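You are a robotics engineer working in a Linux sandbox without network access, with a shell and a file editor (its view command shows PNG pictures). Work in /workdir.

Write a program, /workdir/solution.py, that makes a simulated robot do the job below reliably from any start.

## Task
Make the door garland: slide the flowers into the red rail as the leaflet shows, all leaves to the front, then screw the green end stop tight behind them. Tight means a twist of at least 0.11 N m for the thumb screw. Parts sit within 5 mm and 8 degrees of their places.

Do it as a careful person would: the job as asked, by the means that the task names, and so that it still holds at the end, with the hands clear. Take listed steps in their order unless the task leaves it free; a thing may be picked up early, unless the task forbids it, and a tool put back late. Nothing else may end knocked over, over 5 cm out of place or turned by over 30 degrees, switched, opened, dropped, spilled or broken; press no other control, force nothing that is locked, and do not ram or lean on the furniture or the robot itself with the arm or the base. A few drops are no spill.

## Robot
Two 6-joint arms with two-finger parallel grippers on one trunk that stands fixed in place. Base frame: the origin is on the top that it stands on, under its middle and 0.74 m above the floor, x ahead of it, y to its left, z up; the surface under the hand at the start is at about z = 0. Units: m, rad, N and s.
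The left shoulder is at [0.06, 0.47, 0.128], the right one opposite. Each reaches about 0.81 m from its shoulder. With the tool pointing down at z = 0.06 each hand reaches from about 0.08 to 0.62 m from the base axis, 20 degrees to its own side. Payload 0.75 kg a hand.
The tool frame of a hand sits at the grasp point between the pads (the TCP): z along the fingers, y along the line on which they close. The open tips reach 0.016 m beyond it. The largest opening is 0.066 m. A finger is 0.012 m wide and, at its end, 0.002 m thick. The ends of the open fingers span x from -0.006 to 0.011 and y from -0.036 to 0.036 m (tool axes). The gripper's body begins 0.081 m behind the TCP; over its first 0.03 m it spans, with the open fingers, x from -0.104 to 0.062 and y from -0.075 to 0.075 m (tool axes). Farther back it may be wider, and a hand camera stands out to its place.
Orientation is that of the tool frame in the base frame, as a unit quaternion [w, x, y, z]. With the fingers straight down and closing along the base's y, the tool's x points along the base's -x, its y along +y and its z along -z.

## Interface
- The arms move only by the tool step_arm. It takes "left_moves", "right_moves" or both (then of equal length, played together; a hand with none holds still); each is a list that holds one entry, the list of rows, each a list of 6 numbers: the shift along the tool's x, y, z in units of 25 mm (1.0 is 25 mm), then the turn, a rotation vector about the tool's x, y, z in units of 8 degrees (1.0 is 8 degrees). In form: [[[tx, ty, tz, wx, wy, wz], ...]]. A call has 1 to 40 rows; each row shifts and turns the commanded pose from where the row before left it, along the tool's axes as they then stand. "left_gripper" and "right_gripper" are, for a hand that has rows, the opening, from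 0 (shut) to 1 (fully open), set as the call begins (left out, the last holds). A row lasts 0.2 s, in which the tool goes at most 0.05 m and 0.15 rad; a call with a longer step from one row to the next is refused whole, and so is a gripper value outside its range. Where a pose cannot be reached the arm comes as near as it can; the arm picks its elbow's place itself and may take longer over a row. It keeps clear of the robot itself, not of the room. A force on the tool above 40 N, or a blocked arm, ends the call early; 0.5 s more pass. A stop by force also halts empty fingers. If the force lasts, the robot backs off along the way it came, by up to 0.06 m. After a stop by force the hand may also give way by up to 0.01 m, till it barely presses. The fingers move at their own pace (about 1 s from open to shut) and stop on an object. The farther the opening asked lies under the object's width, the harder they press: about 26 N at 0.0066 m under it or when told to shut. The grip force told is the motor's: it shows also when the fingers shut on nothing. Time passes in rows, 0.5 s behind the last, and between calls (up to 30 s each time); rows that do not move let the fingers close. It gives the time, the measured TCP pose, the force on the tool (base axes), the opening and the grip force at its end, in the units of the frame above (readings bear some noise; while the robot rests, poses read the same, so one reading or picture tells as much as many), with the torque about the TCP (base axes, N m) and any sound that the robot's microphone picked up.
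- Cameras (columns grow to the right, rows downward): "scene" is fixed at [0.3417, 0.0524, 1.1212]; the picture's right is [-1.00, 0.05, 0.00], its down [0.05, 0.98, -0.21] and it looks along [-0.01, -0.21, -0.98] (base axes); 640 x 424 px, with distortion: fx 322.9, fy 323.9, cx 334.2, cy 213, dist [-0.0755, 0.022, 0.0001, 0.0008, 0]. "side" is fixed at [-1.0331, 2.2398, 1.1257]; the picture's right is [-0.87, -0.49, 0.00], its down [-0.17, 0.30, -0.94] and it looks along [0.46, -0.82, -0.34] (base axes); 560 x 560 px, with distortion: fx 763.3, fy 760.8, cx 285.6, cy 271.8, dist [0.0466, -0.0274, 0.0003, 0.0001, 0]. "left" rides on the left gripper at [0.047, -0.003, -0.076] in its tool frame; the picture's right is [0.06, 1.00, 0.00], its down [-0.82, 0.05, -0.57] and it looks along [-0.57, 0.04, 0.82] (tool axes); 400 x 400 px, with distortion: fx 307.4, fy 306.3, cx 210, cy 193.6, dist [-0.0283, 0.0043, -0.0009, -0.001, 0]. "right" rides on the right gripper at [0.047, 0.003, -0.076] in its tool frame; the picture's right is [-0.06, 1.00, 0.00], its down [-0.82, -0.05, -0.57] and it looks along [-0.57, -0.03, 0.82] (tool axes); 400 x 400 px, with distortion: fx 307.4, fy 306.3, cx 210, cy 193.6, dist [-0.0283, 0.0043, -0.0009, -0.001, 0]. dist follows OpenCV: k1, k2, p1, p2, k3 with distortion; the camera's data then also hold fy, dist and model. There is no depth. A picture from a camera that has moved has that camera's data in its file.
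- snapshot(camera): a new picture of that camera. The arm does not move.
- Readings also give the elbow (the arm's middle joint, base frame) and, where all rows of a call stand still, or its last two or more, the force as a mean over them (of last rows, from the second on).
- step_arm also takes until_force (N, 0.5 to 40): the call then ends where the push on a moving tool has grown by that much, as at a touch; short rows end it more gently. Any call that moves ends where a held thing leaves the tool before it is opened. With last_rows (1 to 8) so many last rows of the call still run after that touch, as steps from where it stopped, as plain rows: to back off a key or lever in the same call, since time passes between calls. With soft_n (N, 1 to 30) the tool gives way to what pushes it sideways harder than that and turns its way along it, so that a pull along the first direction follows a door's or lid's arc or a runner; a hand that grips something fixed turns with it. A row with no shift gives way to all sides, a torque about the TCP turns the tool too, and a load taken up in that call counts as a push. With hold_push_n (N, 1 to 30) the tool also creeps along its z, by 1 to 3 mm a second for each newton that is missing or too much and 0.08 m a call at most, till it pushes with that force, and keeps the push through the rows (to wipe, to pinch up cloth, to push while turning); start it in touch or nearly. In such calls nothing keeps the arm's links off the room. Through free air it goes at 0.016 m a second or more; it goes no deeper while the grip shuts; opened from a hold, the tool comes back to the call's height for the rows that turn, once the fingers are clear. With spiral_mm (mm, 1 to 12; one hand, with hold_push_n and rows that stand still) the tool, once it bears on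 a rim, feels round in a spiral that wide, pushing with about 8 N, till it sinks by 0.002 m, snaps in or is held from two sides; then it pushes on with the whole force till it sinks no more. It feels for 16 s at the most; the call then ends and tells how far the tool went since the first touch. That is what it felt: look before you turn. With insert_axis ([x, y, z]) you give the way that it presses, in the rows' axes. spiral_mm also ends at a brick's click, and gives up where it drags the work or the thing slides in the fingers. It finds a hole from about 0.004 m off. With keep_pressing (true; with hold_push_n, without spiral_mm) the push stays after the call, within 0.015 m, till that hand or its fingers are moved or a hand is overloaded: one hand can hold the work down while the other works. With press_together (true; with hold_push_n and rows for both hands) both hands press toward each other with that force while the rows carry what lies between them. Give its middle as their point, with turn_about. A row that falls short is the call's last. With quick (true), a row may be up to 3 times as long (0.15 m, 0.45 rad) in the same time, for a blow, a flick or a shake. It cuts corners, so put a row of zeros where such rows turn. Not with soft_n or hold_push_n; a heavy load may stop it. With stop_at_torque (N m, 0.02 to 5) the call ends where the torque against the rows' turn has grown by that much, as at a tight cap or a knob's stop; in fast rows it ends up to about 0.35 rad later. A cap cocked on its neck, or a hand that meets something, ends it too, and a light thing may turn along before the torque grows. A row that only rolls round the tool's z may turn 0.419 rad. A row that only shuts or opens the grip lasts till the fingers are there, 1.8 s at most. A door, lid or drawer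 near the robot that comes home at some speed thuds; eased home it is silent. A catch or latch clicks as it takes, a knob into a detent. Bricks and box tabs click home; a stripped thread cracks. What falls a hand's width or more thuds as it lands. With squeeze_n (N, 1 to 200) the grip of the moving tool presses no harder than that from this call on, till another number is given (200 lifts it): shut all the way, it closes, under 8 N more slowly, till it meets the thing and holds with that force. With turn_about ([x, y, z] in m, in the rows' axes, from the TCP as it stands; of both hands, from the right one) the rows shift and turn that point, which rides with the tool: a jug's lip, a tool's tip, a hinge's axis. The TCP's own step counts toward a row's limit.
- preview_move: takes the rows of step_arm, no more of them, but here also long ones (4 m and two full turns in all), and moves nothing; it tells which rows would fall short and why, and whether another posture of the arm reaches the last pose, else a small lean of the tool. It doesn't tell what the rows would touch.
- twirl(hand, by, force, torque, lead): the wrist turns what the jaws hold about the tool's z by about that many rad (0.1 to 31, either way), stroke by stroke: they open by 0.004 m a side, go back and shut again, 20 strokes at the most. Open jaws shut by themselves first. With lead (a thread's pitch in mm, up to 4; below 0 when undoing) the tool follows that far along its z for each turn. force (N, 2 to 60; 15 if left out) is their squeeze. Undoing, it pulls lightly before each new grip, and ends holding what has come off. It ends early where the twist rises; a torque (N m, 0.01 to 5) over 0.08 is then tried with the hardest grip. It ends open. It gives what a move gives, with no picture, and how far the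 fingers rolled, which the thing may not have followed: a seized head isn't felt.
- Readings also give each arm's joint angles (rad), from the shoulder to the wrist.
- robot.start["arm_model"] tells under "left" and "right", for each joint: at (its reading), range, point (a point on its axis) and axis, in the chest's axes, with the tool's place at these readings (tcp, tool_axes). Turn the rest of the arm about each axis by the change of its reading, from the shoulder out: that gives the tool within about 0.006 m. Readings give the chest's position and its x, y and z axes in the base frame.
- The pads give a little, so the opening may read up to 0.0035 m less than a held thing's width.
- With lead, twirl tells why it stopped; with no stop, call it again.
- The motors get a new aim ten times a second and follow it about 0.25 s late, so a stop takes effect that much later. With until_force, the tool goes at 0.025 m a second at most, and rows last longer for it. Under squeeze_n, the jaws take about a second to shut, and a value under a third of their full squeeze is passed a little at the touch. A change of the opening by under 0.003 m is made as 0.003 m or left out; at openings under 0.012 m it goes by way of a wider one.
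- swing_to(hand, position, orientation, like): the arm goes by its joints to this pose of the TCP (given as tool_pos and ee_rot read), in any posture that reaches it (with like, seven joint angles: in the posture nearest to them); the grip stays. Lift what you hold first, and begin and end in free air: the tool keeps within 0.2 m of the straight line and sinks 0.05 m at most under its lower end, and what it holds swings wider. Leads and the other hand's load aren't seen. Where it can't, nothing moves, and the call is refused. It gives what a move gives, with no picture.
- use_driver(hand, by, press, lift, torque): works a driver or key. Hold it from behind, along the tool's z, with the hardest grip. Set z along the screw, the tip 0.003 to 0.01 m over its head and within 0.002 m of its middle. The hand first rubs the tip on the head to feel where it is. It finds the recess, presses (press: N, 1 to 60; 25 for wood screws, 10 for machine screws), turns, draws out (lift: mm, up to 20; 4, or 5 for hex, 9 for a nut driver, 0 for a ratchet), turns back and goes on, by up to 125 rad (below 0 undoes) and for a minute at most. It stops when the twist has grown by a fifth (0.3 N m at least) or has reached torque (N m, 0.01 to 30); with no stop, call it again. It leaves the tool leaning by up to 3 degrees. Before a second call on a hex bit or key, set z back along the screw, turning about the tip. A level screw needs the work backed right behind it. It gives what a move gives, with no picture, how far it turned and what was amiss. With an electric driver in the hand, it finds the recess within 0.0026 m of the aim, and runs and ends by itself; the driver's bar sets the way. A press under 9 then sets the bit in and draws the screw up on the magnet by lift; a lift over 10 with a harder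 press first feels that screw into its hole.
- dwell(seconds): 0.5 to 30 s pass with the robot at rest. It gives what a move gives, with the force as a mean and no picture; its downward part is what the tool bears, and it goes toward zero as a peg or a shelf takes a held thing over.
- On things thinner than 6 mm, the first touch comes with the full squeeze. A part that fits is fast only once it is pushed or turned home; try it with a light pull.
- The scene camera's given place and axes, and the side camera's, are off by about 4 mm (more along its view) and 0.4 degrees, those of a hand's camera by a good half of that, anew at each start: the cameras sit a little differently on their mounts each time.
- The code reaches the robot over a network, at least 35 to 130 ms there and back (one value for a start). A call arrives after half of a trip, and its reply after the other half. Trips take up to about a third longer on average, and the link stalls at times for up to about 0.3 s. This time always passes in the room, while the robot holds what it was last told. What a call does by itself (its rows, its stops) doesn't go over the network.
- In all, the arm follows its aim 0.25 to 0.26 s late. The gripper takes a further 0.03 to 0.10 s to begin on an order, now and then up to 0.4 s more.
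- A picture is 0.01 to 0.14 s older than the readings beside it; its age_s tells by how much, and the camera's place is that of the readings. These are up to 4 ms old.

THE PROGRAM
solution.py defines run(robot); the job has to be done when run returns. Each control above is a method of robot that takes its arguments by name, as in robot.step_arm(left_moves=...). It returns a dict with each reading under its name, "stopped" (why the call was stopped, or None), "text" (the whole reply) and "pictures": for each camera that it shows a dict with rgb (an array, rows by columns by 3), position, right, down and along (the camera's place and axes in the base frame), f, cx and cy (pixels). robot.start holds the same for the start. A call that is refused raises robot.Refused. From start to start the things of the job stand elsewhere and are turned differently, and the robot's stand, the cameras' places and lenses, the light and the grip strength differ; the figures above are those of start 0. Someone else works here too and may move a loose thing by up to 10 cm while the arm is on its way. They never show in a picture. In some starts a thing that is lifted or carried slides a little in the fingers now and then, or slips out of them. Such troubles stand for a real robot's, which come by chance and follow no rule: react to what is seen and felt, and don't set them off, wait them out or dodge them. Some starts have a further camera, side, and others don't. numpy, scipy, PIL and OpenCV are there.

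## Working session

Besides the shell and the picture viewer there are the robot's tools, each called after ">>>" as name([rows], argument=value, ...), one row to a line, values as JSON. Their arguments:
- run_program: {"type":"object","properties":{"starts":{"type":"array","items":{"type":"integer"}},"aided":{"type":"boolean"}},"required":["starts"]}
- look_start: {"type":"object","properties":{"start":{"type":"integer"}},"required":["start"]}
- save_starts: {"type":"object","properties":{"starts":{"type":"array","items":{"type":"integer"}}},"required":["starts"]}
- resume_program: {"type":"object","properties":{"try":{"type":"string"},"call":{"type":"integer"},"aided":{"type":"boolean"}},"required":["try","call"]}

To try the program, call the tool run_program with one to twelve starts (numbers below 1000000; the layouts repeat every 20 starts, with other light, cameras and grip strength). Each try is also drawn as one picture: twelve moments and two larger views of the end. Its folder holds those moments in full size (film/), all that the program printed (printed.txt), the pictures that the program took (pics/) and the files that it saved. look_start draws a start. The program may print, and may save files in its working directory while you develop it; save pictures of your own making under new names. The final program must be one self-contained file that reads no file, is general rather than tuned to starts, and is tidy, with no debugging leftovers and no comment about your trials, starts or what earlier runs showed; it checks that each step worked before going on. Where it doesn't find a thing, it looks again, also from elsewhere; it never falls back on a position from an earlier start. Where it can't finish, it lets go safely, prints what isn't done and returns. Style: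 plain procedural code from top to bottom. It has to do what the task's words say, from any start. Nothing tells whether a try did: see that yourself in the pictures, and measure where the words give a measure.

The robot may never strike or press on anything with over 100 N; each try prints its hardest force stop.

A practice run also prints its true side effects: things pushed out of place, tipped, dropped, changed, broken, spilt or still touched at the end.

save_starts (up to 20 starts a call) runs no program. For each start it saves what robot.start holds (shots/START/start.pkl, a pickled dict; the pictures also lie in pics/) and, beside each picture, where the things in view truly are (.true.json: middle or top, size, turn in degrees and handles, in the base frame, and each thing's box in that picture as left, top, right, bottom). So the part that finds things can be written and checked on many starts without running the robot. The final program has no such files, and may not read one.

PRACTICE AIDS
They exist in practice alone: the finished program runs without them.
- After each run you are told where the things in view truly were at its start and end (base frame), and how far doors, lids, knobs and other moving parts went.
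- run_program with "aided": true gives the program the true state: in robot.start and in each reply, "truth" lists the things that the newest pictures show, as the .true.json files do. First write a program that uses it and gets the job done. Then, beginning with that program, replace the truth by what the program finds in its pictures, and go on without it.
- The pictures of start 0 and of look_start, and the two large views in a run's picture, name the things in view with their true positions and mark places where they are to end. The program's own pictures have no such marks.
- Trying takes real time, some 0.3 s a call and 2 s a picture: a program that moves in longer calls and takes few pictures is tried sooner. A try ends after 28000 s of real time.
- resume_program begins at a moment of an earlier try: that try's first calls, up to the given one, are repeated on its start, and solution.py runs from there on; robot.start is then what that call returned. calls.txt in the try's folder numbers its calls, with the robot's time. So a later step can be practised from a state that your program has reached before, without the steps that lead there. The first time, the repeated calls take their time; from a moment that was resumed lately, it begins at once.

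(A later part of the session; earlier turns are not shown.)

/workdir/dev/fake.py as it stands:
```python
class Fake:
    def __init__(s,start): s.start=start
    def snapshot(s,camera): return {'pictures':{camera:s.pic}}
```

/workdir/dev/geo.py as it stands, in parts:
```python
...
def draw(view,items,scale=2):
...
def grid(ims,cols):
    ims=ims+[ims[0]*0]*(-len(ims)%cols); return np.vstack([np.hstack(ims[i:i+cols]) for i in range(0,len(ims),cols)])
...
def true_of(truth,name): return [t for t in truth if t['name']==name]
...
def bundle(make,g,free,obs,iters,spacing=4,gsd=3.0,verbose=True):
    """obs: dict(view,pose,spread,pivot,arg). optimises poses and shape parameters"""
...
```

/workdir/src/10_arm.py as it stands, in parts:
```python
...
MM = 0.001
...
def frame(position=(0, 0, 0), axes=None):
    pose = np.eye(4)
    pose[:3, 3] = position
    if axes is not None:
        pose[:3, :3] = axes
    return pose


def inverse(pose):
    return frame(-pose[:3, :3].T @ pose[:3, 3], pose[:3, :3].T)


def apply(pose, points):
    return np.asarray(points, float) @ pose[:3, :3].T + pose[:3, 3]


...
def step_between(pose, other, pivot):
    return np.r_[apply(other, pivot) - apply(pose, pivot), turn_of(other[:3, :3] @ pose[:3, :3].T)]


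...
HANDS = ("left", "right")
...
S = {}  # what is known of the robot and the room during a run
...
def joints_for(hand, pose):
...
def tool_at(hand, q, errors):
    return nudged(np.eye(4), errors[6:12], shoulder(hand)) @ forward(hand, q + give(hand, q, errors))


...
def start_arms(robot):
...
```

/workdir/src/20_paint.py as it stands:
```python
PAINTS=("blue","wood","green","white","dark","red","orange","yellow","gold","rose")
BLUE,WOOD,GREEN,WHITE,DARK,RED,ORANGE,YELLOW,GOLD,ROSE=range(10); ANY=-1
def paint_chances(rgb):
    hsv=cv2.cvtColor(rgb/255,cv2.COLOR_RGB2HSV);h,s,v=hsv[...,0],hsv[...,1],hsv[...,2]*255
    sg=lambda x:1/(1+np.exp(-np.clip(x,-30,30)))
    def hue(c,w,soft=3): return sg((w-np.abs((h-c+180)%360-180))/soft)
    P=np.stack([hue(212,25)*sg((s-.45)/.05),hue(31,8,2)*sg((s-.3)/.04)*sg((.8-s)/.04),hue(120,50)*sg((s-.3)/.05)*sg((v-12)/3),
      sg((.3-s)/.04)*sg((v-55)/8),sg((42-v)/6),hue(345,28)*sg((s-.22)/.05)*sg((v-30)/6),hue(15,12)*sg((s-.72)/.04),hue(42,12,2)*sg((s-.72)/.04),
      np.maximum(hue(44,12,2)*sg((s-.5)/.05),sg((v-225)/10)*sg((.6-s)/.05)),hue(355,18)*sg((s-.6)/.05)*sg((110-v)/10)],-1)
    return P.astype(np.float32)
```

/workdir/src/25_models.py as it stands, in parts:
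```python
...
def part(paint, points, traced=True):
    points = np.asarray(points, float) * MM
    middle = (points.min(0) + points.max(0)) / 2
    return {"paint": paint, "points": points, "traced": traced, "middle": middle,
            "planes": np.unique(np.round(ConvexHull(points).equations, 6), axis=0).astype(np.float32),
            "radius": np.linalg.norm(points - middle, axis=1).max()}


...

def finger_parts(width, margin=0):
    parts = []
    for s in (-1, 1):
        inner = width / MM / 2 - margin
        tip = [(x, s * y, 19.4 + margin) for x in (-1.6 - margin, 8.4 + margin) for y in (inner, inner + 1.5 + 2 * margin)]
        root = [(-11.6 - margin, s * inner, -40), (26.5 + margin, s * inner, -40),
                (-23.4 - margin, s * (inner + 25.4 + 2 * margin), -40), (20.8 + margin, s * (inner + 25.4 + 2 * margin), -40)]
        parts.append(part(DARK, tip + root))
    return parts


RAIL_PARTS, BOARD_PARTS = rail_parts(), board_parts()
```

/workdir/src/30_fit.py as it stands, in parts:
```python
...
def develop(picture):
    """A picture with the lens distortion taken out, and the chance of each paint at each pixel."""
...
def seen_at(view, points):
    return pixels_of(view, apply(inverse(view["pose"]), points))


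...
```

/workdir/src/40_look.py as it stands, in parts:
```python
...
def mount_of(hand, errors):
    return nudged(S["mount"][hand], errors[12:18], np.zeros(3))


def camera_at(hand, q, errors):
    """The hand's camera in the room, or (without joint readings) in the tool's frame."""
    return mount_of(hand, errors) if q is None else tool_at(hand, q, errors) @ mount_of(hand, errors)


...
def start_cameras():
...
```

>>> run_program(starts=[20,21,22,23,25,27,32,38,39,36], aided=true)

```text
start 20: the program ran to its end; ended at 169 s after 84 calls; force stops 0; side effects: none; picture: runs/006_start20/film.png
truly, at the start (base frame, m): marigold slider middle [0.176, -0.293, 0.017], turned -148.0 degrees; jasmine slider middle [0.506, 0.307, 0.014], turned 132.0 degrees; marigold slider middle [0.422, 0.042, 0.029], turned -90.0 degrees; jasmine slider middle [0.443, -0.117, 0.028], turned -91.0 degrees; rose slider middle [0.422, 0.182, 0.029], turned -90.0 degrees; jasmine slider middle [0.247, -0.039, 0.028], turned -91.0 degrees; marigold slider middle [0.457, -0.415, 0.017], turned -7.0 degrees; jasmine slider middle [0.462, 0.1, 0.028], turned -55.0 degrees; marigold slider middle [0.38, -0.126, 0.029], turned -1.0 degrees; end stop middle [0.263, -0.298, 0.02], turned -82.0 degrees; thumb screw middle [0.34, -0.279, 0.025], turned 151.0 degrees; garland rail middle [0.324, 0.012, 0.019], turned -90.0 degrees; door garland board middle [0.353, -0.028, 0.017], turned -90.0 degrees; door garland leaflet middle [0.609, -0.003, 0.133], turned -90.0 degrees
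truly, at the end (base frame, m): marigold slider middle [0.176, -0.293, 0.017], turned -148.0 degrees; jasmine slider middle [0.506, 0.307, 0.014], turned 132.0 degrees; marigold slider middle [0.422, 0.042, 0.029], turned -90.0 degrees; jasmine slider middle [0.443, -0.117, 0.028], turned -91.0 degrees; rose slider middle [0.422, 0.182, 0.029], turned -90.0 degrees; jasmine slider middle [0.247, -0.039, 0.028], turned -91.0 degrees; marigold slider middle [0.457, -0.415, 0.017], turned -7.0 degrees; jasmine slider middle [0.462, 0.1, 0.028], turned -55.0 degrees; marigold slider middle [0.38, -0.126, 0.029], turned -1.0 degrees; end stop middle [0.263, -0.298, 0.02], turned -82.0 degrees; thumb screw middle [0.34, -0.279, 0.025], turned 151.0 degrees; silk kerchief middle [0.363, 0.459, 0.026], its own corners [[0.255, 0.44, 0.064], [0.275, 0.555, 0.0], [0.503, 0.421, 0.001], [0.413, 0.335, 0.036]], 27% lying open; red tape gun middle [0.362, 0.663, 0.029], turned 2.0 degrees; garland rail middle [0.324, 0.012, 0.019], turned -90.0 degrees; door garland board middle [0.353, -0.028, 0.017], turned -90.0 degrees
0.7

start 21: the program ran to its end; ended at 206 s after 91 calls; force stops 0; side effects: none; picture: runs/006_start21/film.png
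truly, at the start (base frame, m): marigold slider middle [0.326, -0.414, 0.01], turned 86.0 degrees; jasmine slider middle [0.383, 0.246, 0.028], turned -42.0 degrees; marigold slider middle [0.422, 0.042, 0.029], turned -90.0 degrees; jasmine slider middle [0.448, -0.394, 0.016], turned 162.0 degrees; rose slider middle [0.542, 0.244, 0.017], turned 132.0 degrees; jasmine slider middle [0.507, -0.3, 0.016], turned 51.0 degrees; marigold slider middle [0.267, -0.096, 0.029], turned -179.0 degrees; jasmine slider middle [0.387, 0.117, 0.028], turned 63.0 degrees; marigold slider middle [0.442, -0.217, 0.029], turned 6.0 degrees; end stop middle [0.263, -0.298, 0.02], turned -82.0 degrees; thumb screw middle [0.333, -0.308, 0.04], turned 90.0 degrees; garland rail middle [0.324, 0.012, 0.019], turned -90.0 degrees; door garland board middle [0.353, -0.028, 0.017], turned -90.0 degrees; door garland leaflet middle [0.598, -0.028, 0.133], turned -90.0 degrees; silk kerchief middle [0.363, 0.459, 0.026], its own corners [[0.255, 0.44, 0.064], [0.275, 0.555, 0.0], [0.503, 0.421, 0.001], [0.413, 0.335, 0.036]], 27% lying open
truly, at the end (base frame, m): marigold slider middle [0.326, -0.414, 0.01], turned 86.0 degrees; jasmine slider middle [0.383, 0.246, 0.028], turned -42.0 degrees; marigold slider middle [0.422, 0.042, 0.029], turned -90.0 degrees; jasmine slider middle [0.448, -0.394, 0.016], turned 162.0 degrees; rose slider middle [0.542, 0.244, 0.017], turned 132.0 degrees; jasmine slider middle [0.507, -0.3, 0.016], turned 51.0 degrees; marigold slider middle [0.276, -0.178, 0.029], turned 166.0 degrees; jasmine slider middle [0.387, 0.117, 0.028], turned 63.0 degrees; marigold slider middle [0.442, -0.217, 0.029], turned 6.0 degrees; end stop middle [0.263, -0.298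, 0.02], turned -82.0 degrees; thumb screw middle [0.333, -0.308, 0.04], turned 90.0 degrees; silk kerchief middle [0.363, 0.459, 0.026], its own corners [[0.255, 0.44, 0.064], [0.275, 0.555, 0.0], [0.503, 0.421, 0.001], [0.413, 0.335, 0.036]], 27% lying open; red tape gun middle [0.362, 0.663, 0.029], turned 2.0 degrees; garland rail middle [0.324, 0.012, 0.019], turned -90.0 degrees; door garland board middle [0.353, -0.028, 0.017], turned -90.0 degrees
0.7

start 22: the program ran to its end; ended at 187 s after 91 calls; force stops 0; side effects: none; picture: runs/006_start22/film.png
truly, at the start (base frame, m): marigold slider middle [0.414, -0.278, 0.029], turned 129.0 degrees; jasmine slider middle [0.428, 0.286, 0.028], turned 37.0 degrees; marigold slider middle [0.436, 0.002, 0.029], turned 25.0 degrees; jasmine slider middle [0.271, -0.382, 0.014], turned 139.0 degrees; rose slider middle [0.575, 0.252, 0.017], turned 104.0 degrees; jasmine slider middle [0.39, 0.118, 0.028], turned 173.0 degrees; marigold slider middle [0.252, -0.133, 0.029], turned -165.0 degrees; jasmine slider middle [0.365, 0.242, 0.028], turned -9.0 degrees; marigold slider middle [0.414, -0.163, 0.029], turned 35.0 degrees; end stop middle [0.263, -0.298, 0.02], turned -82.0 degrees; thumb screw middle [0.318, -0.28, 0.025], turned 164.0 degrees; garland rail middle [0.324, 0.012, 0.019], turned -90.0 degrees; door garland board middle [0.353, -0.028, 0.017], turned -90.0 degrees; door garland leaflet middle [0.611, -0.053, 0.133], turned -90.0 degrees
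truly, at the end (base frame, m): marigold slider middle [0.414, -0.278, 0.029], turned 129.0 degrees; jasmine slider middle [0.427, 0.215, 0.028], turned 42.0 degrees; marigold slider middle [0.436, 0.002, 0.029], turned 25.0 degrees; jasmine slider middle [0.271, -0.382, 0.014], turned 139.0 degrees; rose slider middle [0.575, 0.252, 0.017], turned 104.0 degrees; jasmine slider middle [0.39, 0.118, 0.028], turned 173.0 degrees; marigold slider middle [0.252, -0.133, 0.029], turned -165.0 degrees; jasmine slider middle [0.365, 0.242, 0.028], turned -9.0 degrees; marigold slider middle [0.414, -0.163, 0.029], turned 35.0 degrees; end stop middle [0.263, -0.298, 0.02], turned -82.0 degrees; thumb screw middle [0.318, -0.281, 0.024], turned -107.0 degrees; silk kerchief middle [0.362, 0.459, 0.026], its own corners [[0.254, 0.44, 0.064], [0.275, 0.555, 0.0], [0.502, 0.421, 0.001], [0.413, 0.335, 0.036]], 27% lying open; red tape gun middle [0.361, 0.663, 0.029], turned 2.0 degrees; garland rail middle [0.324, 0.012, 0.019], turned -90.0 degrees; door garland board middle [0.353, -0.028, 0.017], turned -90.0 degrees
0.7

start 23: the program crashed; ended at 0 s after 0 calls; force stops 0; side effects: none; picture: runs/006_start23/film.png
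truly, at the start (base frame, m): marigold slider middle [0.196, -0.328, 0.017], turned 172.0 degrees; jasmine slider middle [0.348, 0.245, 0.028], turned -114.0 degrees; marigold slider middle [0.539, -0.3, 0.017], turned 45.0 degrees; jasmine slider middle [0.198, -0.189, 0.014], turned 54.0 degrees; rose slider middle [0.422, 0.182, 0.029], turned -90.0 degrees; jasmine slider middle [0.435, 0.264, 0.028], turned 45.0 degrees; marigold slider middle [0.375, -0.417, 0.017], turned -68.0 degrees; jasmine slider middle [0.396, 0.109, 0.028], turned -132.0 degrees; marigold slider middle [0.418, -0.083, 0.029], turned -74.0 degrees; end stop middle [0.263, -0.298, 0.02], turned -82.0 degrees; thumb screw middle [0.309, -0.313, 0.024], turned 176.0 degrees; silk kerchief middle [0.362, 0.459, 0.026], its own corners [[0.254, 0.44, 0.064], [0.275, 0.555, 0.0], [0.502, 0.421, 0.001], [0.413, 0.335, 0.036]], 27% lying open; red tape gun middle [0.361, 0.663, 0.029], turned 2.0 degrees; door garland board middle [0.353, -0.028, 0.017], turned -90.0 degrees; garland rail middle [0.324, 0.012, 0.019], turned -90.0 degrees
truly, at the end (base frame, m): marigold slider middle [0.196, -0.328, 0.017], turned 172.0 degrees; jasmine slider middle [0.348, 0.245, 0.028], turned -114.0 degrees; marigold slider middle [0.539, -0.3, 0.017], turned 45.0 degrees; jasmine slider middle [0.198, -0.189, 0.014], turned 54.0 degrees; rose slider middle [0.422, 0.182, 0.029], turned -90.0 degrees; jasmine slider middle [0.435, 0.264, 0.028], turned 45.0 degrees; marigold slider middle [0.375, -0.417, 0.017], turned -68.0 degrees; jasmine slider middle [0.396, 0.109, 0.028], turned -132.0 degrees; marigold slider middle [0.418, -0.083, 0.029], turned -74.0 degrees; end stop middle [0.263, -0.298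, 0.02], turned -82.0 degrees; thumb screw middle [0.309, -0.313, 0.024], turned 176.0 degrees; silk kerchief middle [0.362, 0.459, 0.026], its own corners [[0.254, 0.44, 0.064], [0.275, 0.555, 0.0], [0.502, 0.421, 0.001], [0.413, 0.335, 0.036]], 27% lying open; red tape gun middle [0.361, 0.663, 0.029], turned 2.0 degrees; door garland board middle [0.353, -0.028, 0.017], turned -90.0 degrees; garland rail middle [0.324, 0.012, 0.019], turned -90.0 degrees
Traceback (most recent call last):
  File "solution.py", line 649, in run
    lf=[t for t in T0 if 'leaflet' in t['name']][0]; LF=frame([*lf['centre'][:2],0],turn((lf['yaw']+90)*DEG*Z))
       ~~~~~~~~~~~~~~~~~~~~~~~~~~~~~~~~~~~~~~~~~^^^
IndexError: list index out of range

start 25: the program ran to its end; ended at 211 s after 93 calls; force stops 0; side effects: none; picture: runs/006_start25/film.png
truly, at the start (base frame, m): marigold slider middle [0.498, -0.286, 0.018], turned -91.0 degrees; jasmine slider middle [0.376, 0.298, 0.028], turned 112.0 degrees; marigold slider middle [0.422, 0.042, 0.029], turned -90.0 degrees; jasmine slider middle [0.442, -0.385, 0.016], turned 7.0 degrees; rose slider middle [0.422, 0.182, 0.029], turned -90.0 degrees; jasmine slider middle [0.45, -0.189, 0.028], turned 48.0 degrees; marigold slider middle [0.347, -0.402, 0.016], turned -35.0 degrees; jasmine slider middle [0.248, -0.03, 0.028], turned -145.0 degrees; marigold slider middle [0.422, -0.098, 0.029], turned -90.0 degrees; end stop middle [0.245, -0.267, 0.02], turned 20.0 degrees; thumb screw middle [0.325, -0.276, 0.025], turned 68.0 degrees; garland rail middle [0.324, 0.012, 0.019], turned -90.0 degrees; door garland board middle [0.353, -0.028, 0.017], turned -90.0 degrees; door garland leaflet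 middle [0.616, -0.032, 0.133], turned -89.0 degrees
truly, at the end (base frame, m): marigold slider middle [0.498, -0.286, 0.018], turned -91.0 degrees; jasmine slider middle [0.376, 0.298, 0.028], turned 112.0 degrees; marigold slider middle [0.422, 0.042, 0.029], turned -90.0 degrees; jasmine slider middle [0.442, -0.385, 0.016], turned 7.0 degrees; rose slider middle [0.402, 0.236, 0.029], turned -93.0 degrees; jasmine slider middle [0.45, -0.189, 0.028], turned 48.0 degrees; marigold slider middle [0.347, -0.402, 0.016], turned -35.0 degrees; jasmine slider middle [0.248, -0.03, 0.028], turned -145.0 degrees; marigold slider middle [0.422, -0.098, 0.029], turned -90.0 degrees; end stop middle [0.245, -0.267, 0.02], turned 20.0 degrees; thumb screw middle [0.326, -0.274, 0.025], turned 66.0 degrees; silk kerchief middle [0.363, 0.459, 0.026], its own corners [[0.255, 0.44, 0.064], [0.275, 0.555, 0.0], [0.503, 0.421, 0.001], [0.413, 0.335, 0.036]], 27% lying open; red tape gun middle [0.362, 0.663, 0.029], turned 2.0 degrees; garland rail middle [0.324, 0.012, 0.019], turned -90.0 degrees; door garland board middle [0.353, -0.028, 0.017], turned -90.0 degrees
0.6

start 27: the program ran to its end; ended at 189 s after 90 calls; force stops 0; side effects: none; picture: runs/006_start27/film.png
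truly, at the start (base frame, m): marigold slider middle [0.398, -0.125, 0.029], turned -166.0 degrees; jasmine slider middle [0.455, 0.252, 0.028], turned -90.0 degrees; marigold slider middle [0.422, 0.042, 0.029], turned -90.0 degrees; jasmine slider middle [0.421, -0.349, 0.028], turned -80.0 degrees; rose slider middle [0.539, 0.254, 0.017], turned 63.0 degrees; jasmine slider middle [0.406, 0.263, 0.028], turned 69.0 degrees; marigold slider middle [0.256, -0.359, 0.029], turned 87.0 degrees; jasmine slider middle [0.455, 0.112, 0.028], turned -90.0 degrees; marigold slider middle [0.209, -0.126, 0.023], turned 168.0 degrees; end stop middle [0.263, -0.298, 0.02], turned -82.0 degrees; thumb screw middle [0.333, -0.308, 0.04], turned 90.0 degrees; garland rail middle [0.324, 0.012, 0.019], turned -90.0 degrees; door garland board middle [0.353, -0.028, 0.017], turned -90.0 degrees; door garland leaflet middle [0.606, -0.028, 0.133], turned -88.0 degrees; silk kerchief middle [0.362, 0.459, 0.026], its own corners [[0.254, 0.44, 0.064], [0.275, 0.555, 0.0], [0.502, 0.421, 0.001], [0.413, 0.335, 0.036]], 27% lying open
truly, at the end (base frame, m): marigold slider middle [0.398, -0.125, 0.029], turned -166.0 degrees; jasmine slider middle [0.455, 0.252, 0.028], turned -90.0 degrees; marigold slider middle [0.422, 0.042, 0.029], turned -90.0 degrees; jasmine slider middle [0.421, -0.349, 0.028], turned -80.0 degrees; rose slider middle [0.539, 0.254, 0.017], turned 63.0 degrees; jasmine slider middle [0.406, 0.263, 0.028], turned 69.0 degrees; marigold slider middle [0.256, -0.359, 0.029], turned 87.0 degrees; jasmine slider middle [0.455, 0.112, 0.028], turned -90.0 degrees; marigold slider middle [0.209, -0.126, 0.023], turned 168.0 degrees; end stop middle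 [0.263, -0.298, 0.02], turned -82.0 degrees; thumb screw middle [0.333, -0.308, 0.04], turned 90.0 degrees; silk kerchief middle [0.362, 0.459, 0.026], its own corners [[0.254, 0.44, 0.064], [0.275, 0.555, 0.0], [0.502, 0.421, 0.001], [0.413, 0.335, 0.036]], 27% lying open; red tape gun middle [0.361, 0.663, 0.029], turned 2.0 degrees; garland rail middle [0.324, 0.012, 0.019], turned -90.0 degrees; door garland board middle [0.353, -0.028, 0.017], turned -90.0 degrees
0.3

start 32: the program ran to its end; ended at 200 s after 91 calls; force stops 0; side effects: none; picture: runs/006_start32/film.png
truly, at the start (base frame, m): marigold slider middle [0.231, -0.057, 0.029], turned -72.0 degrees; jasmine slider middle [0.367, 0.264, 0.028], turned 143.0 degrees; marigold slider middle [0.422, 0.042, 0.029], turned -90.0 degrees; jasmine slider middle [0.176, -0.292, 0.016], turned 178.0 degrees; rose slider middle [0.418, 0.163, 0.029], turned 75.0 degrees; jasmine slider middle [0.442, -0.013, 0.028], turned 123.0 degrees; marigold slider middle [0.475, -0.419, 0.017], turned 35.0 degrees; jasmine slider middle [0.547, 0.273, 0.016], turned 8.0 degrees; marigold slider middle [0.431, -0.114, 0.029], turned 87.0 degrees; end stop middle [0.263, -0.298, 0.02], turned -82.0 degrees; thumb screw middle [0.322, -0.328, 0.025], turned -19.0 degrees; garland rail middle [0.324, 0.012, 0.019], turned -90.0 degrees; door garland board middle [0.353, -0.028, 0.017], turned -90.0 degrees; door garland leaflet middle [0.627, -0.053, 0.133], turned -90.0 degrees
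truly, at the end (base frame, m): marigold slider middle [0.231, -0.057, 0.029], turned -72.0 degrees; jasmine slider middle [0.367, 0.264, 0.028], turned 143.0 degrees; marigold slider middle [0.422, 0.042, 0.029], turned -90.0 degrees; jasmine slider middle [0.176, -0.292, 0.016], turned 178.0 degrees; rose slider middle [0.418, 0.163, 0.029], turned 75.0 degrees; jasmine slider middle [0.442, -0.013, 0.028], turned 123.0 degrees; marigold slider middle [0.475, -0.419, 0.017], turned 35.0 degrees; jasmine slider middle [0.547, 0.273, 0.016], turned 8.0 degrees; marigold slider middle [0.431, -0.114, 0.029], turned 87.0 degrees; end stop middle [0.263, -0.298, 0.02], turned -82.0 degrees; thumb screw middle [0.322, -0.328, 0.025], turned -19.0 degrees; silk kerchief middle [0.363, 0.459, 0.026], its own corners [[0.255, 0.44, 0.064], [0.275, 0.555, 0.0], [0.503, 0.421, 0.001], [0.413, 0.335, 0.036]], 27% lying open; red tape gun middle [0.362, 0.663, 0.029], turned 2.0 degrees; garland rail middle [0.324, 0.012, 0.019], turned -90.0 degrees; door garland board middle [0.353, -0.028, 0.017], turned -90.0 degrees
0.7

start 38: the program ran to its end; ended at 216 s after 92 calls; force stops 0; side effects: none; picture: runs/006_start38/film.png
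truly, at the start (base frame, m): marigold slider middle [0.188, -0.18, 0.02], turned -103.0 degrees; jasmine slider middle [0.391, 0.319, 0.014], turned 178.0 degrees; marigold slider middle [0.43, 0.011, 0.029], turned -102.0 degrees; jasmine slider middle [0.529, -0.308, 0.016], turned 33.0 degrees; rose slider middle [0.428, 0.135, 0.029], turned 17.0 degrees; jasmine slider middle [0.376, -0.438, 0.016], turned -55.0 degrees; marigold slider middle [0.422, -0.238, 0.029], turned -90.0 degrees; jasmine slider middle [0.507, 0.23, 0.014], turned 83.0 degrees; marigold slider middle [0.422, -0.098, 0.029], turned -90.0 degrees; end stop middle [0.248, -0.28, 0.02], turned 155.0 degrees; thumb screw middle [0.322, -0.259, 0.025], turned -95.0 degrees; garland rail middle [0.324, 0.012, 0.019], turned -90.0 degrees; door garland board middle [0.353, -0.028, 0.017], turned -90.0 degrees; door garland leaflet middle [0.615, -0.019, 0.133], turned -94.0 degrees; silk kerchief middle [0.362, 0.459, 0.026], its own corners [[0.254, 0.44, 0.064], [0.275, 0.555, 0.0], [0.502, 0.421, 0.001], [0.413, 0.335, 0.036]], 27% lying open
truly, at the end (base frame, m): marigold slider middle [0.188, -0.18, 0.02], turned -103.0 degrees; jasmine slider middle [0.391, 0.319, 0.014], turned 178.0 degrees; marigold slider middle [0.43, 0.011, 0.029], turned -102.0 degrees; jasmine slider middle [0.529, -0.308, 0.016], turned 33.0 degrees; rose slider middle [0.428, 0.135, 0.029], turned 17.0 degrees; jasmine slider middle [0.376, -0.438, 0.016], turned -55.0 degrees; marigold slider middle [0.422, -0.238, 0.029], turned -90.0 degrees; jasmine slider middle [0.507, 0.23, 0.014], turned 83.0 degrees; marigold slider middle [0.422, -0.098, 0.029], turned -90.0 degrees; end stop middle [0.248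, -0.28, 0.02], turned 155.0 degrees; thumb screw middle [0.322, -0.259, 0.025], turned -95.0 degrees; silk kerchief middle [0.362, 0.459, 0.026], its own corners [[0.254, 0.44, 0.064], [0.275, 0.555, 0.0], [0.502, 0.421, 0.001], [0.413, 0.335, 0.036]], 27% lying open; red tape gun middle [0.361, 0.663, 0.029], turned 2.0 degrees; garland rail middle [0.324, 0.012, 0.019], turned -90.0 degrees; door garland board middle [0.353, -0.028, 0.017], turned -90.0 degrees
0.6

start 39: the program ran to its end; ended at 150 s after 78 calls; force stops 0; side effects: none; picture: runs/006_start39/film.png
truly, at the start (base frame, m): marigold slider middle [0.52, -0.326, 0.017], turned 6.0 degrees; jasmine slider middle [0.524, 0.229, 0.016], turned -37.0 degrees; marigold slider middle [0.395, 0.03, 0.029], turned 171.0 degrees; jasmine slider middle [0.409, -0.178, 0.028], turned 139.0 degrees; rose slider middle [0.378, 0.278, 0.029], turned -83.0 degrees; jasmine slider middle [0.376, -0.257, 0.028], turned 92.0 degrees; marigold slider middle [0.174, -0.125, 0.01], turned -16.0 degrees; jasmine slider middle [0.502, 0.291, 0.016], turned 131.0 degrees; marigold slider middle [0.425, -0.061, 0.029], turned -93.0 degrees; end stop middle [0.263, -0.298, 0.02], turned -82.0 degrees; thumb screw middle [0.333, -0.308, 0.04], turned 90.0 degrees; garland rail middle [0.324, 0.012, 0.019], turned -90.0 degrees; door garland board middle [0.353, -0.028, 0.017], turned -90.0 degrees; door garland leaflet middle [0.609, -0.022, 0.133], turned -89.0 degrees
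truly, at the end (base frame, m): marigold slider middle [0.52, -0.326, 0.017], turned 6.0 degrees; jasmine slider middle [0.524, 0.229, 0.016], turned -37.0 degrees; marigold slider middle [0.395, 0.03, 0.029], turned 171.0 degrees; jasmine slider middle [0.409, -0.178, 0.028], turned 139.0 degrees; rose slider middle [0.378, 0.278, 0.029], turned -83.0 degrees; jasmine slider middle [0.376, -0.257, 0.028], turned 92.0 degrees; marigold slider middle [0.174, -0.125, 0.01], turned -16.0 degrees; jasmine slider middle [0.502, 0.291, 0.016], turned 131.0 degrees; marigold slider middle [0.425, -0.061, 0.029], turned -93.0 degrees; end stop middle [0.263, -0.298, 0.02], turned -82.0 degrees; thumb screw middle [0.333, -0.308, 0.04], turned 90.0 degrees; silk kerchief middle [0.362, 0.459, 0.026], its own corners [[0.254, 0.44, 0.064], [0.275, 0.555, 0.0], [0.502, 0.421, 0.001], [0.413, 0.335, 0.036]], 27% lying open; red tape gun middle [0.361, 0.663, 0.029], turned 2.0 degrees; garland rail middle [0.324, 0.012, 0.019], turned -90.0 degrees; door garland board middle [0.353, -0.028, 0.017], turned -90.0 degrees
0.6

start 36: the program ran to its end; ended at 194 s after 85 calls; force stops 0; side effects: none; picture: runs/006_start36/film.png
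truly, at the start (base frame, m): marigold slider middle [0.552, -0.337, 0.017], turned 32.0 degrees; jasmine slider middle [0.505, 0.283, 0.016], turned 115.0 degrees; marigold slider middle [0.191, -0.122, 0.02], turned -89.0 degrees; jasmine slider middle [0.439, -0.342, 0.028], turned -111.0 degrees; rose slider middle [0.435, 0.001, 0.029], turned 58.0 degrees; jasmine slider middle [0.26, -0.185, 0.028], turned -120.0 degrees; marigold slider middle [0.19, -0.345, 0.017], turned 39.0 degrees; jasmine slider middle [0.469, -0.221, 0.028], turned -7.0 degrees; marigold slider middle [0.422, -0.098, 0.029], turned -90.0 degrees; end stop middle [0.263, -0.298, 0.02], turned -82.0 degrees; thumb screw middle [0.333, -0.308, 0.04], turned 90.0 degrees; garland rail middle [0.324, 0.012, 0.019], turned -90.0 degrees; door garland board middle [0.353, -0.028, 0.017], turned -90.0 degrees; door garland leaflet middle [0.618, -0.044, 0.133], turned -86.0 degrees
truly, at the end (base frame, m): marigold slider middle [0.552, -0.337, 0.017], turned 32.0 degrees; jasmine slider middle [0.505, 0.283, 0.016], turned 115.0 degrees; marigold slider middle [0.191, -0.122, 0.02], turned -89.0 degrees; jasmine slider middle [0.439, -0.342, 0.028], turned -111.0 degrees; rose slider middle [0.435, 0.001, 0.029], turned 58.0 degrees; jasmine slider middle [0.26, -0.185, 0.028], turned -120.0 degrees; marigold slider middle [0.19, -0.345, 0.017], turned 39.0 degrees; jasmine slider middle [0.469, -0.221, 0.028], turned -7.0 degrees; marigold slider middle [0.422, -0.098, 0.029], turned -90.0 degrees; end stop middle [0.263, -0.298, 0.02], turned -82.0 degrees; thumb screw middle [0.333, -0.308, 0.04], turned 90.0 degrees; silk kerchief middle [0.362, 0.459, 0.026], its own corners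 [[0.254, 0.44, 0.064], [0.275, 0.555, 0.0], [0.502, 0.421, 0.001], [0.413, 0.335, 0.036]], 27% lying open; red tape gun middle [0.361, 0.663, 0.029], turned 2.0 degrees; garland rail middle [0.324, 0.012, 0.019], turned -90.0 degrees; door garland board middle [0.353, -0.028, 0.017], turned -90.0 degrees
0.6
```

```bash
cd /workdir
cat > dev/data.py <<'EOF'
exec(open('/workdir/dev/geo.py').read()); exec(open('/workdir/dev/fake.py').read())
STARTS=(20,21,22,25,27,32,36,38,39)
def load(st):
    start,log,errors=pickle.load(open(f'/workdir/runs/006_start{st}/log.pkl','rb'))
    R=Fake(start); start_arms(R); start_cameras(); S['errors']=errors
    b=true_of(start['truth'],'door garland board')[0]['centre']; S['board']=frame([b[0]-.0352,b[1]-.134,.012])
    return [e for e in log if 'snap' in e],log
def placed(e):
    h=e['snap']; v=develop(e['pic']); q=joints_for(h,v['given']@inverse(S['mount'][h])); v['pose']=camera_at(h,q,S['errors'][h]); v['tool']=tool_at(h,q,S['errors'][h])
    v['hiders']=[(finger_parts(e['r'][h+'_gripper_width'],2),inverse(mount_of(h,S['errors'][h])))]
    return v
def bright(rgb,g=.7): return (255*(np.clip(rgb,0,255)/255.)**g).astype(np.uint8)[:,:,::-1].copy()
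EOF
cat > dev/v1.py <<'EOF'
exec(open('/workdir/dev/data.py').read())
L,log=load(20)
cv2.imwrite('v/m.png',grid([bright(e['pic']['rgb'],.6) for e in L if e['tag']=='fingers'][:4],4))
E=[]
for st in STARTS:
    L,log=load(st); E+=[e['err'] for e in log if 'err' in e]
print(np.percentile(np.abs(E),[50,90,100],axis=0)*np.r_[[1000]*3,[57.3]*3])
EOF
python dev/v1.py
```

```text
[[0.882 0.945 0.997 0.148 0.157 0.154]
 [2.412 2.099 2.969 0.409 0.363 0.378]
 [5.521 6.557 8.514 1.193 0.916 1.027]]
```

View /workdir/v/m.png

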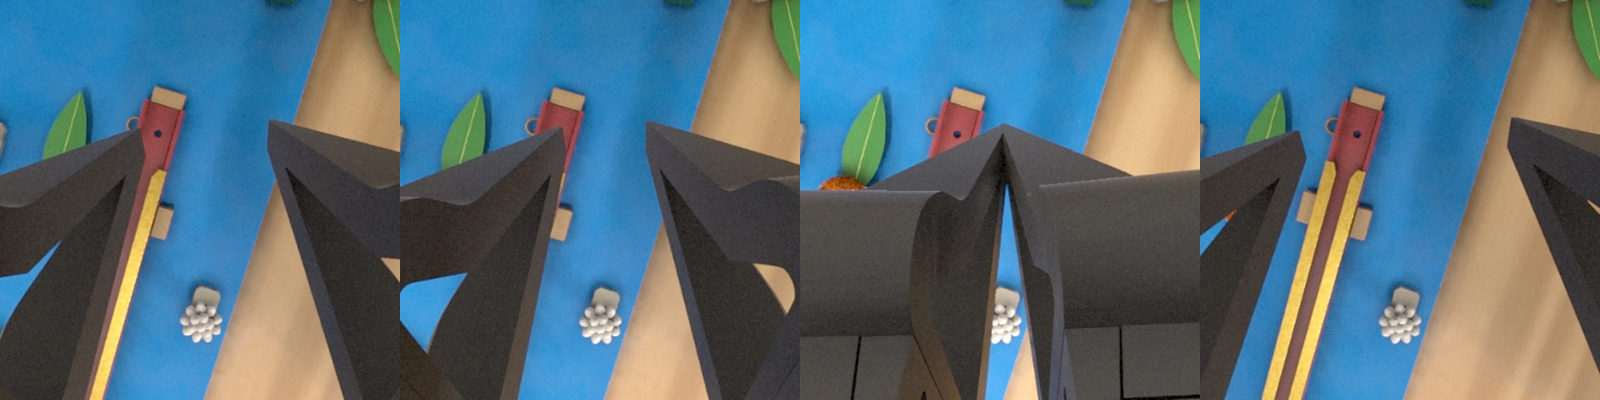

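```bash
cd /workdir && sed -i 's/sg((42-v)\/6)/np.maximum(sg((42-v)\/6),sg((75-v)\/8)*sg((.4-s)\/.05))/' src/20_paint.py && cat > dev/g6.py <<'EOF'
exec(open('/workdir/dev/data.py').read())
F=dict(xa=-3,xb=8,zt=17,tt=2,xc=-16,xd=30,tb=32,xe=-28,ri=4,off=0)
def fm(g,w):
    P=[]
    for s in (-1,1):
        i=w/2+g['off']
        P.append(part(DARK,[(g['xa'],s*i,g['zt']),(g['xb'],s*i,g['zt']),(g['xa'],s*(i+g['tt']),g['zt']),(g['xb'],s*(i+g['tt']),g['zt']),
           (g['xc'],s*(i+g['ri']),-55),(g['xd'],s*(i+g['ri']),-55),(g['xe'],s*(i+g['tb']),-55),(g['xd'],s*(i+g['tb']),-55)]))
    return P
obs=[]
for st in STARTS:
    L,log=load(st)
    for e in L:
        if e['tag']!='fingers': continue
        h=e['snap']; w=round(e['r'][h+'_gripper_width']*1000,1)
        if w<10: continue
        v=develop(e['pic']); v['pose']=mount_of(h,S['errors'][h])
        obs.append(dict(view=v,pose=np.eye(4),prior=np.eye(4),pivot=[0,0,0],spread=[.0006,.0006,.001,.001,.001,.005],arg=(w,),h=h))
print(sorted({o['arg'][0] for o in obs}))
g=bundle(fm,F,list(F),obs,(20,15,10,8,6,4,3,3,3),gsd=8)
D=np.array([step_between(np.eye(4),o['pose'],[0,0,0])*1000 for o in obs])
for h in HANDS: k=[o['h']==h for o in obs]; print(h,D[k].mean(0),D[k].std(0))
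print(D[:9])
cv2.imwrite('v/m.png',grid([draw(o['view'],[(fm(g,*o['arg']),o['pose'])],1) for o in obs[:2]+obs[-3:-1]],4))
EOF
python dev/g6.py
```

```text
[25.9, 26.0, 26.1, 39.9, 40.0, 65.5, 65.7, 65.9, 66.0, 66.1]
found 0.98 {'xa': (-1.58, 0.17), 'xb': (8.36, 0.16), 'zt': (16.1, 0.32), 'tt': (1.99, 0.16), 'xc': (-27.15, 0.26), 'xd': (22.05, 0.35), 'tb': (34.67, 1.0), 'xe': (-28.0, 8.0), 'ri': (7.11, 0.07), 'off': (0.03, 0.06)}
left [ 0.036  0.126 -0.147  0.307  0.02   0.392] [0.193 0.2   0.479 0.186 0.108 2.323]
right [-0.04   0.072  0.149 -0.376 -0.021  1.449] [0.199 0.08  0.394 0.195 0.082 2.55 ]
[[ 0.147  0.095  0.301 -0.24  -0.077  2.627]
 [ 0.116  0.079  0.302 -0.261 -0.112  2.496]
 [ 0.227  0.087  0.144 -0.258  0.065  2.65 ]
 [-0.417 -0.248 -0.158  0.557  0.065  0.896]
 [-0.418 -0.235 -0.284  0.465  0.087  0.431]
 [-0.333 -0.236 -0.25   0.576  0.248  1.258]
 [-0.22   0.156 -0.079 -0.312 -0.056  0.842]
 [-0.234  0.142 -0.146 -0.256 -0.036  0.934]
 [-0.156  0.144 -0.173 -0.38   0.054  0.553]]
```

View /workdir/v/m.png

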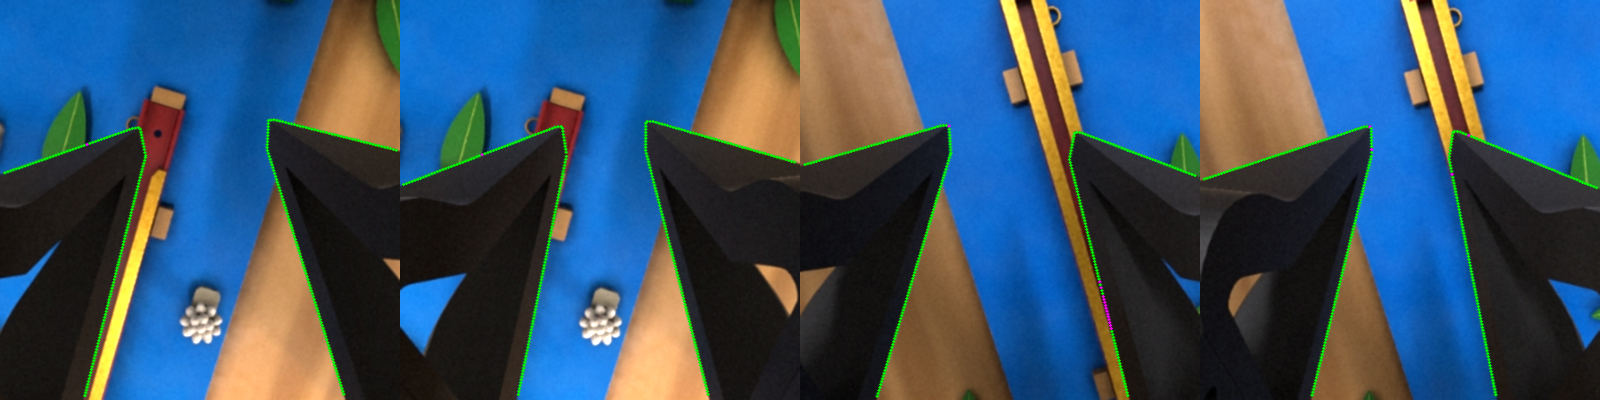

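```bash
cd /workdir && python - <<'EOF'
s=open('src/25_models.py').read()
a=s.index('def finger_parts'); b=s.index('RAIL_PARTS, BOARD')
s=s[:a]+'''def finger_parts(width, margin=0):
    parts = []
    for s in (-1, 1):
        inner, more = width / MM / 2 - margin, 2 * margin
        tip = [(x, s * (inner + y), 16.1 + margin) for x in (-1.6 - margin, 8.4 + margin) for y in (0, 2 + more)]
        root = [(x, s * (inner + y), -55) for x in (-27.2 - margin, 22.1 + margin) for y in (7.1, 34.7 + more)]
        parts.append(part(DARK, tip + root))
    return parts


'''+s[b:]
open('src/25_models.py','w').write(s)
EOF
cat > dev/v2.py <<'EOF'
exec(open('/workdir/dev/data.py').read())
C={}
for st in STARTS:
    L,log=load(st)
    for i,e in enumerate(L):
        if e['tag'] in('survey','fingers','bay'): continue
        v=placed(e)
        T=[t for t in e['truth'] if t['name']==e['tag']]
        if not T: continue
        t=min(T,key=lambda t:np.linalg.norm(t['centre']-apply(v['tool'],[0,0,.07]))); p=np.array(t['centre']); px=seen_at(v,p); d=np.linalg.norm(p-v['pose'][:3,3])
        r=int(307/d*(.06 if t['size'][1]>.07 else .033))
        im=cv2.getRectSubPix(bright(v['rgb'],.6),(2*r,2*r),tuple(px)); im=cv2.resize(im,(220,220),interpolation=cv2.INTER_CUBIC); cv2.putText(im,f"{st}.{i} t{t['tilt']}",(2,14),0,.5,(0,255,255),1)
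        C.setdefault((e['tag'],t['tilt']>10),[]).append(im)
print({k:len(v) for k,v in C.items()})
ims=C['jasmine slider',False][:8]+C['jasmine slider',True][:8]+C['marigold slider',True][:8]+(C['marigold slider',False][:4]+C['rose slider',False][:4])+(C['thumb screw',False][:3]+C['thumb screw',True][:5])+C['end stop',False][:8]
cv2.imwrite('v/m.png',grid(ims,8))
EOF
python dev/v2.py
```

```text
{('thumb screw', True): 10, ('end stop', False): 18, ('jasmine slider', False): 42, ('marigold slider', False): 34, ('jasmine slider', True): 11, ('thumb screw', False): 8, ('marigold slider', True): 12, ('rose slider', False): 13}
```

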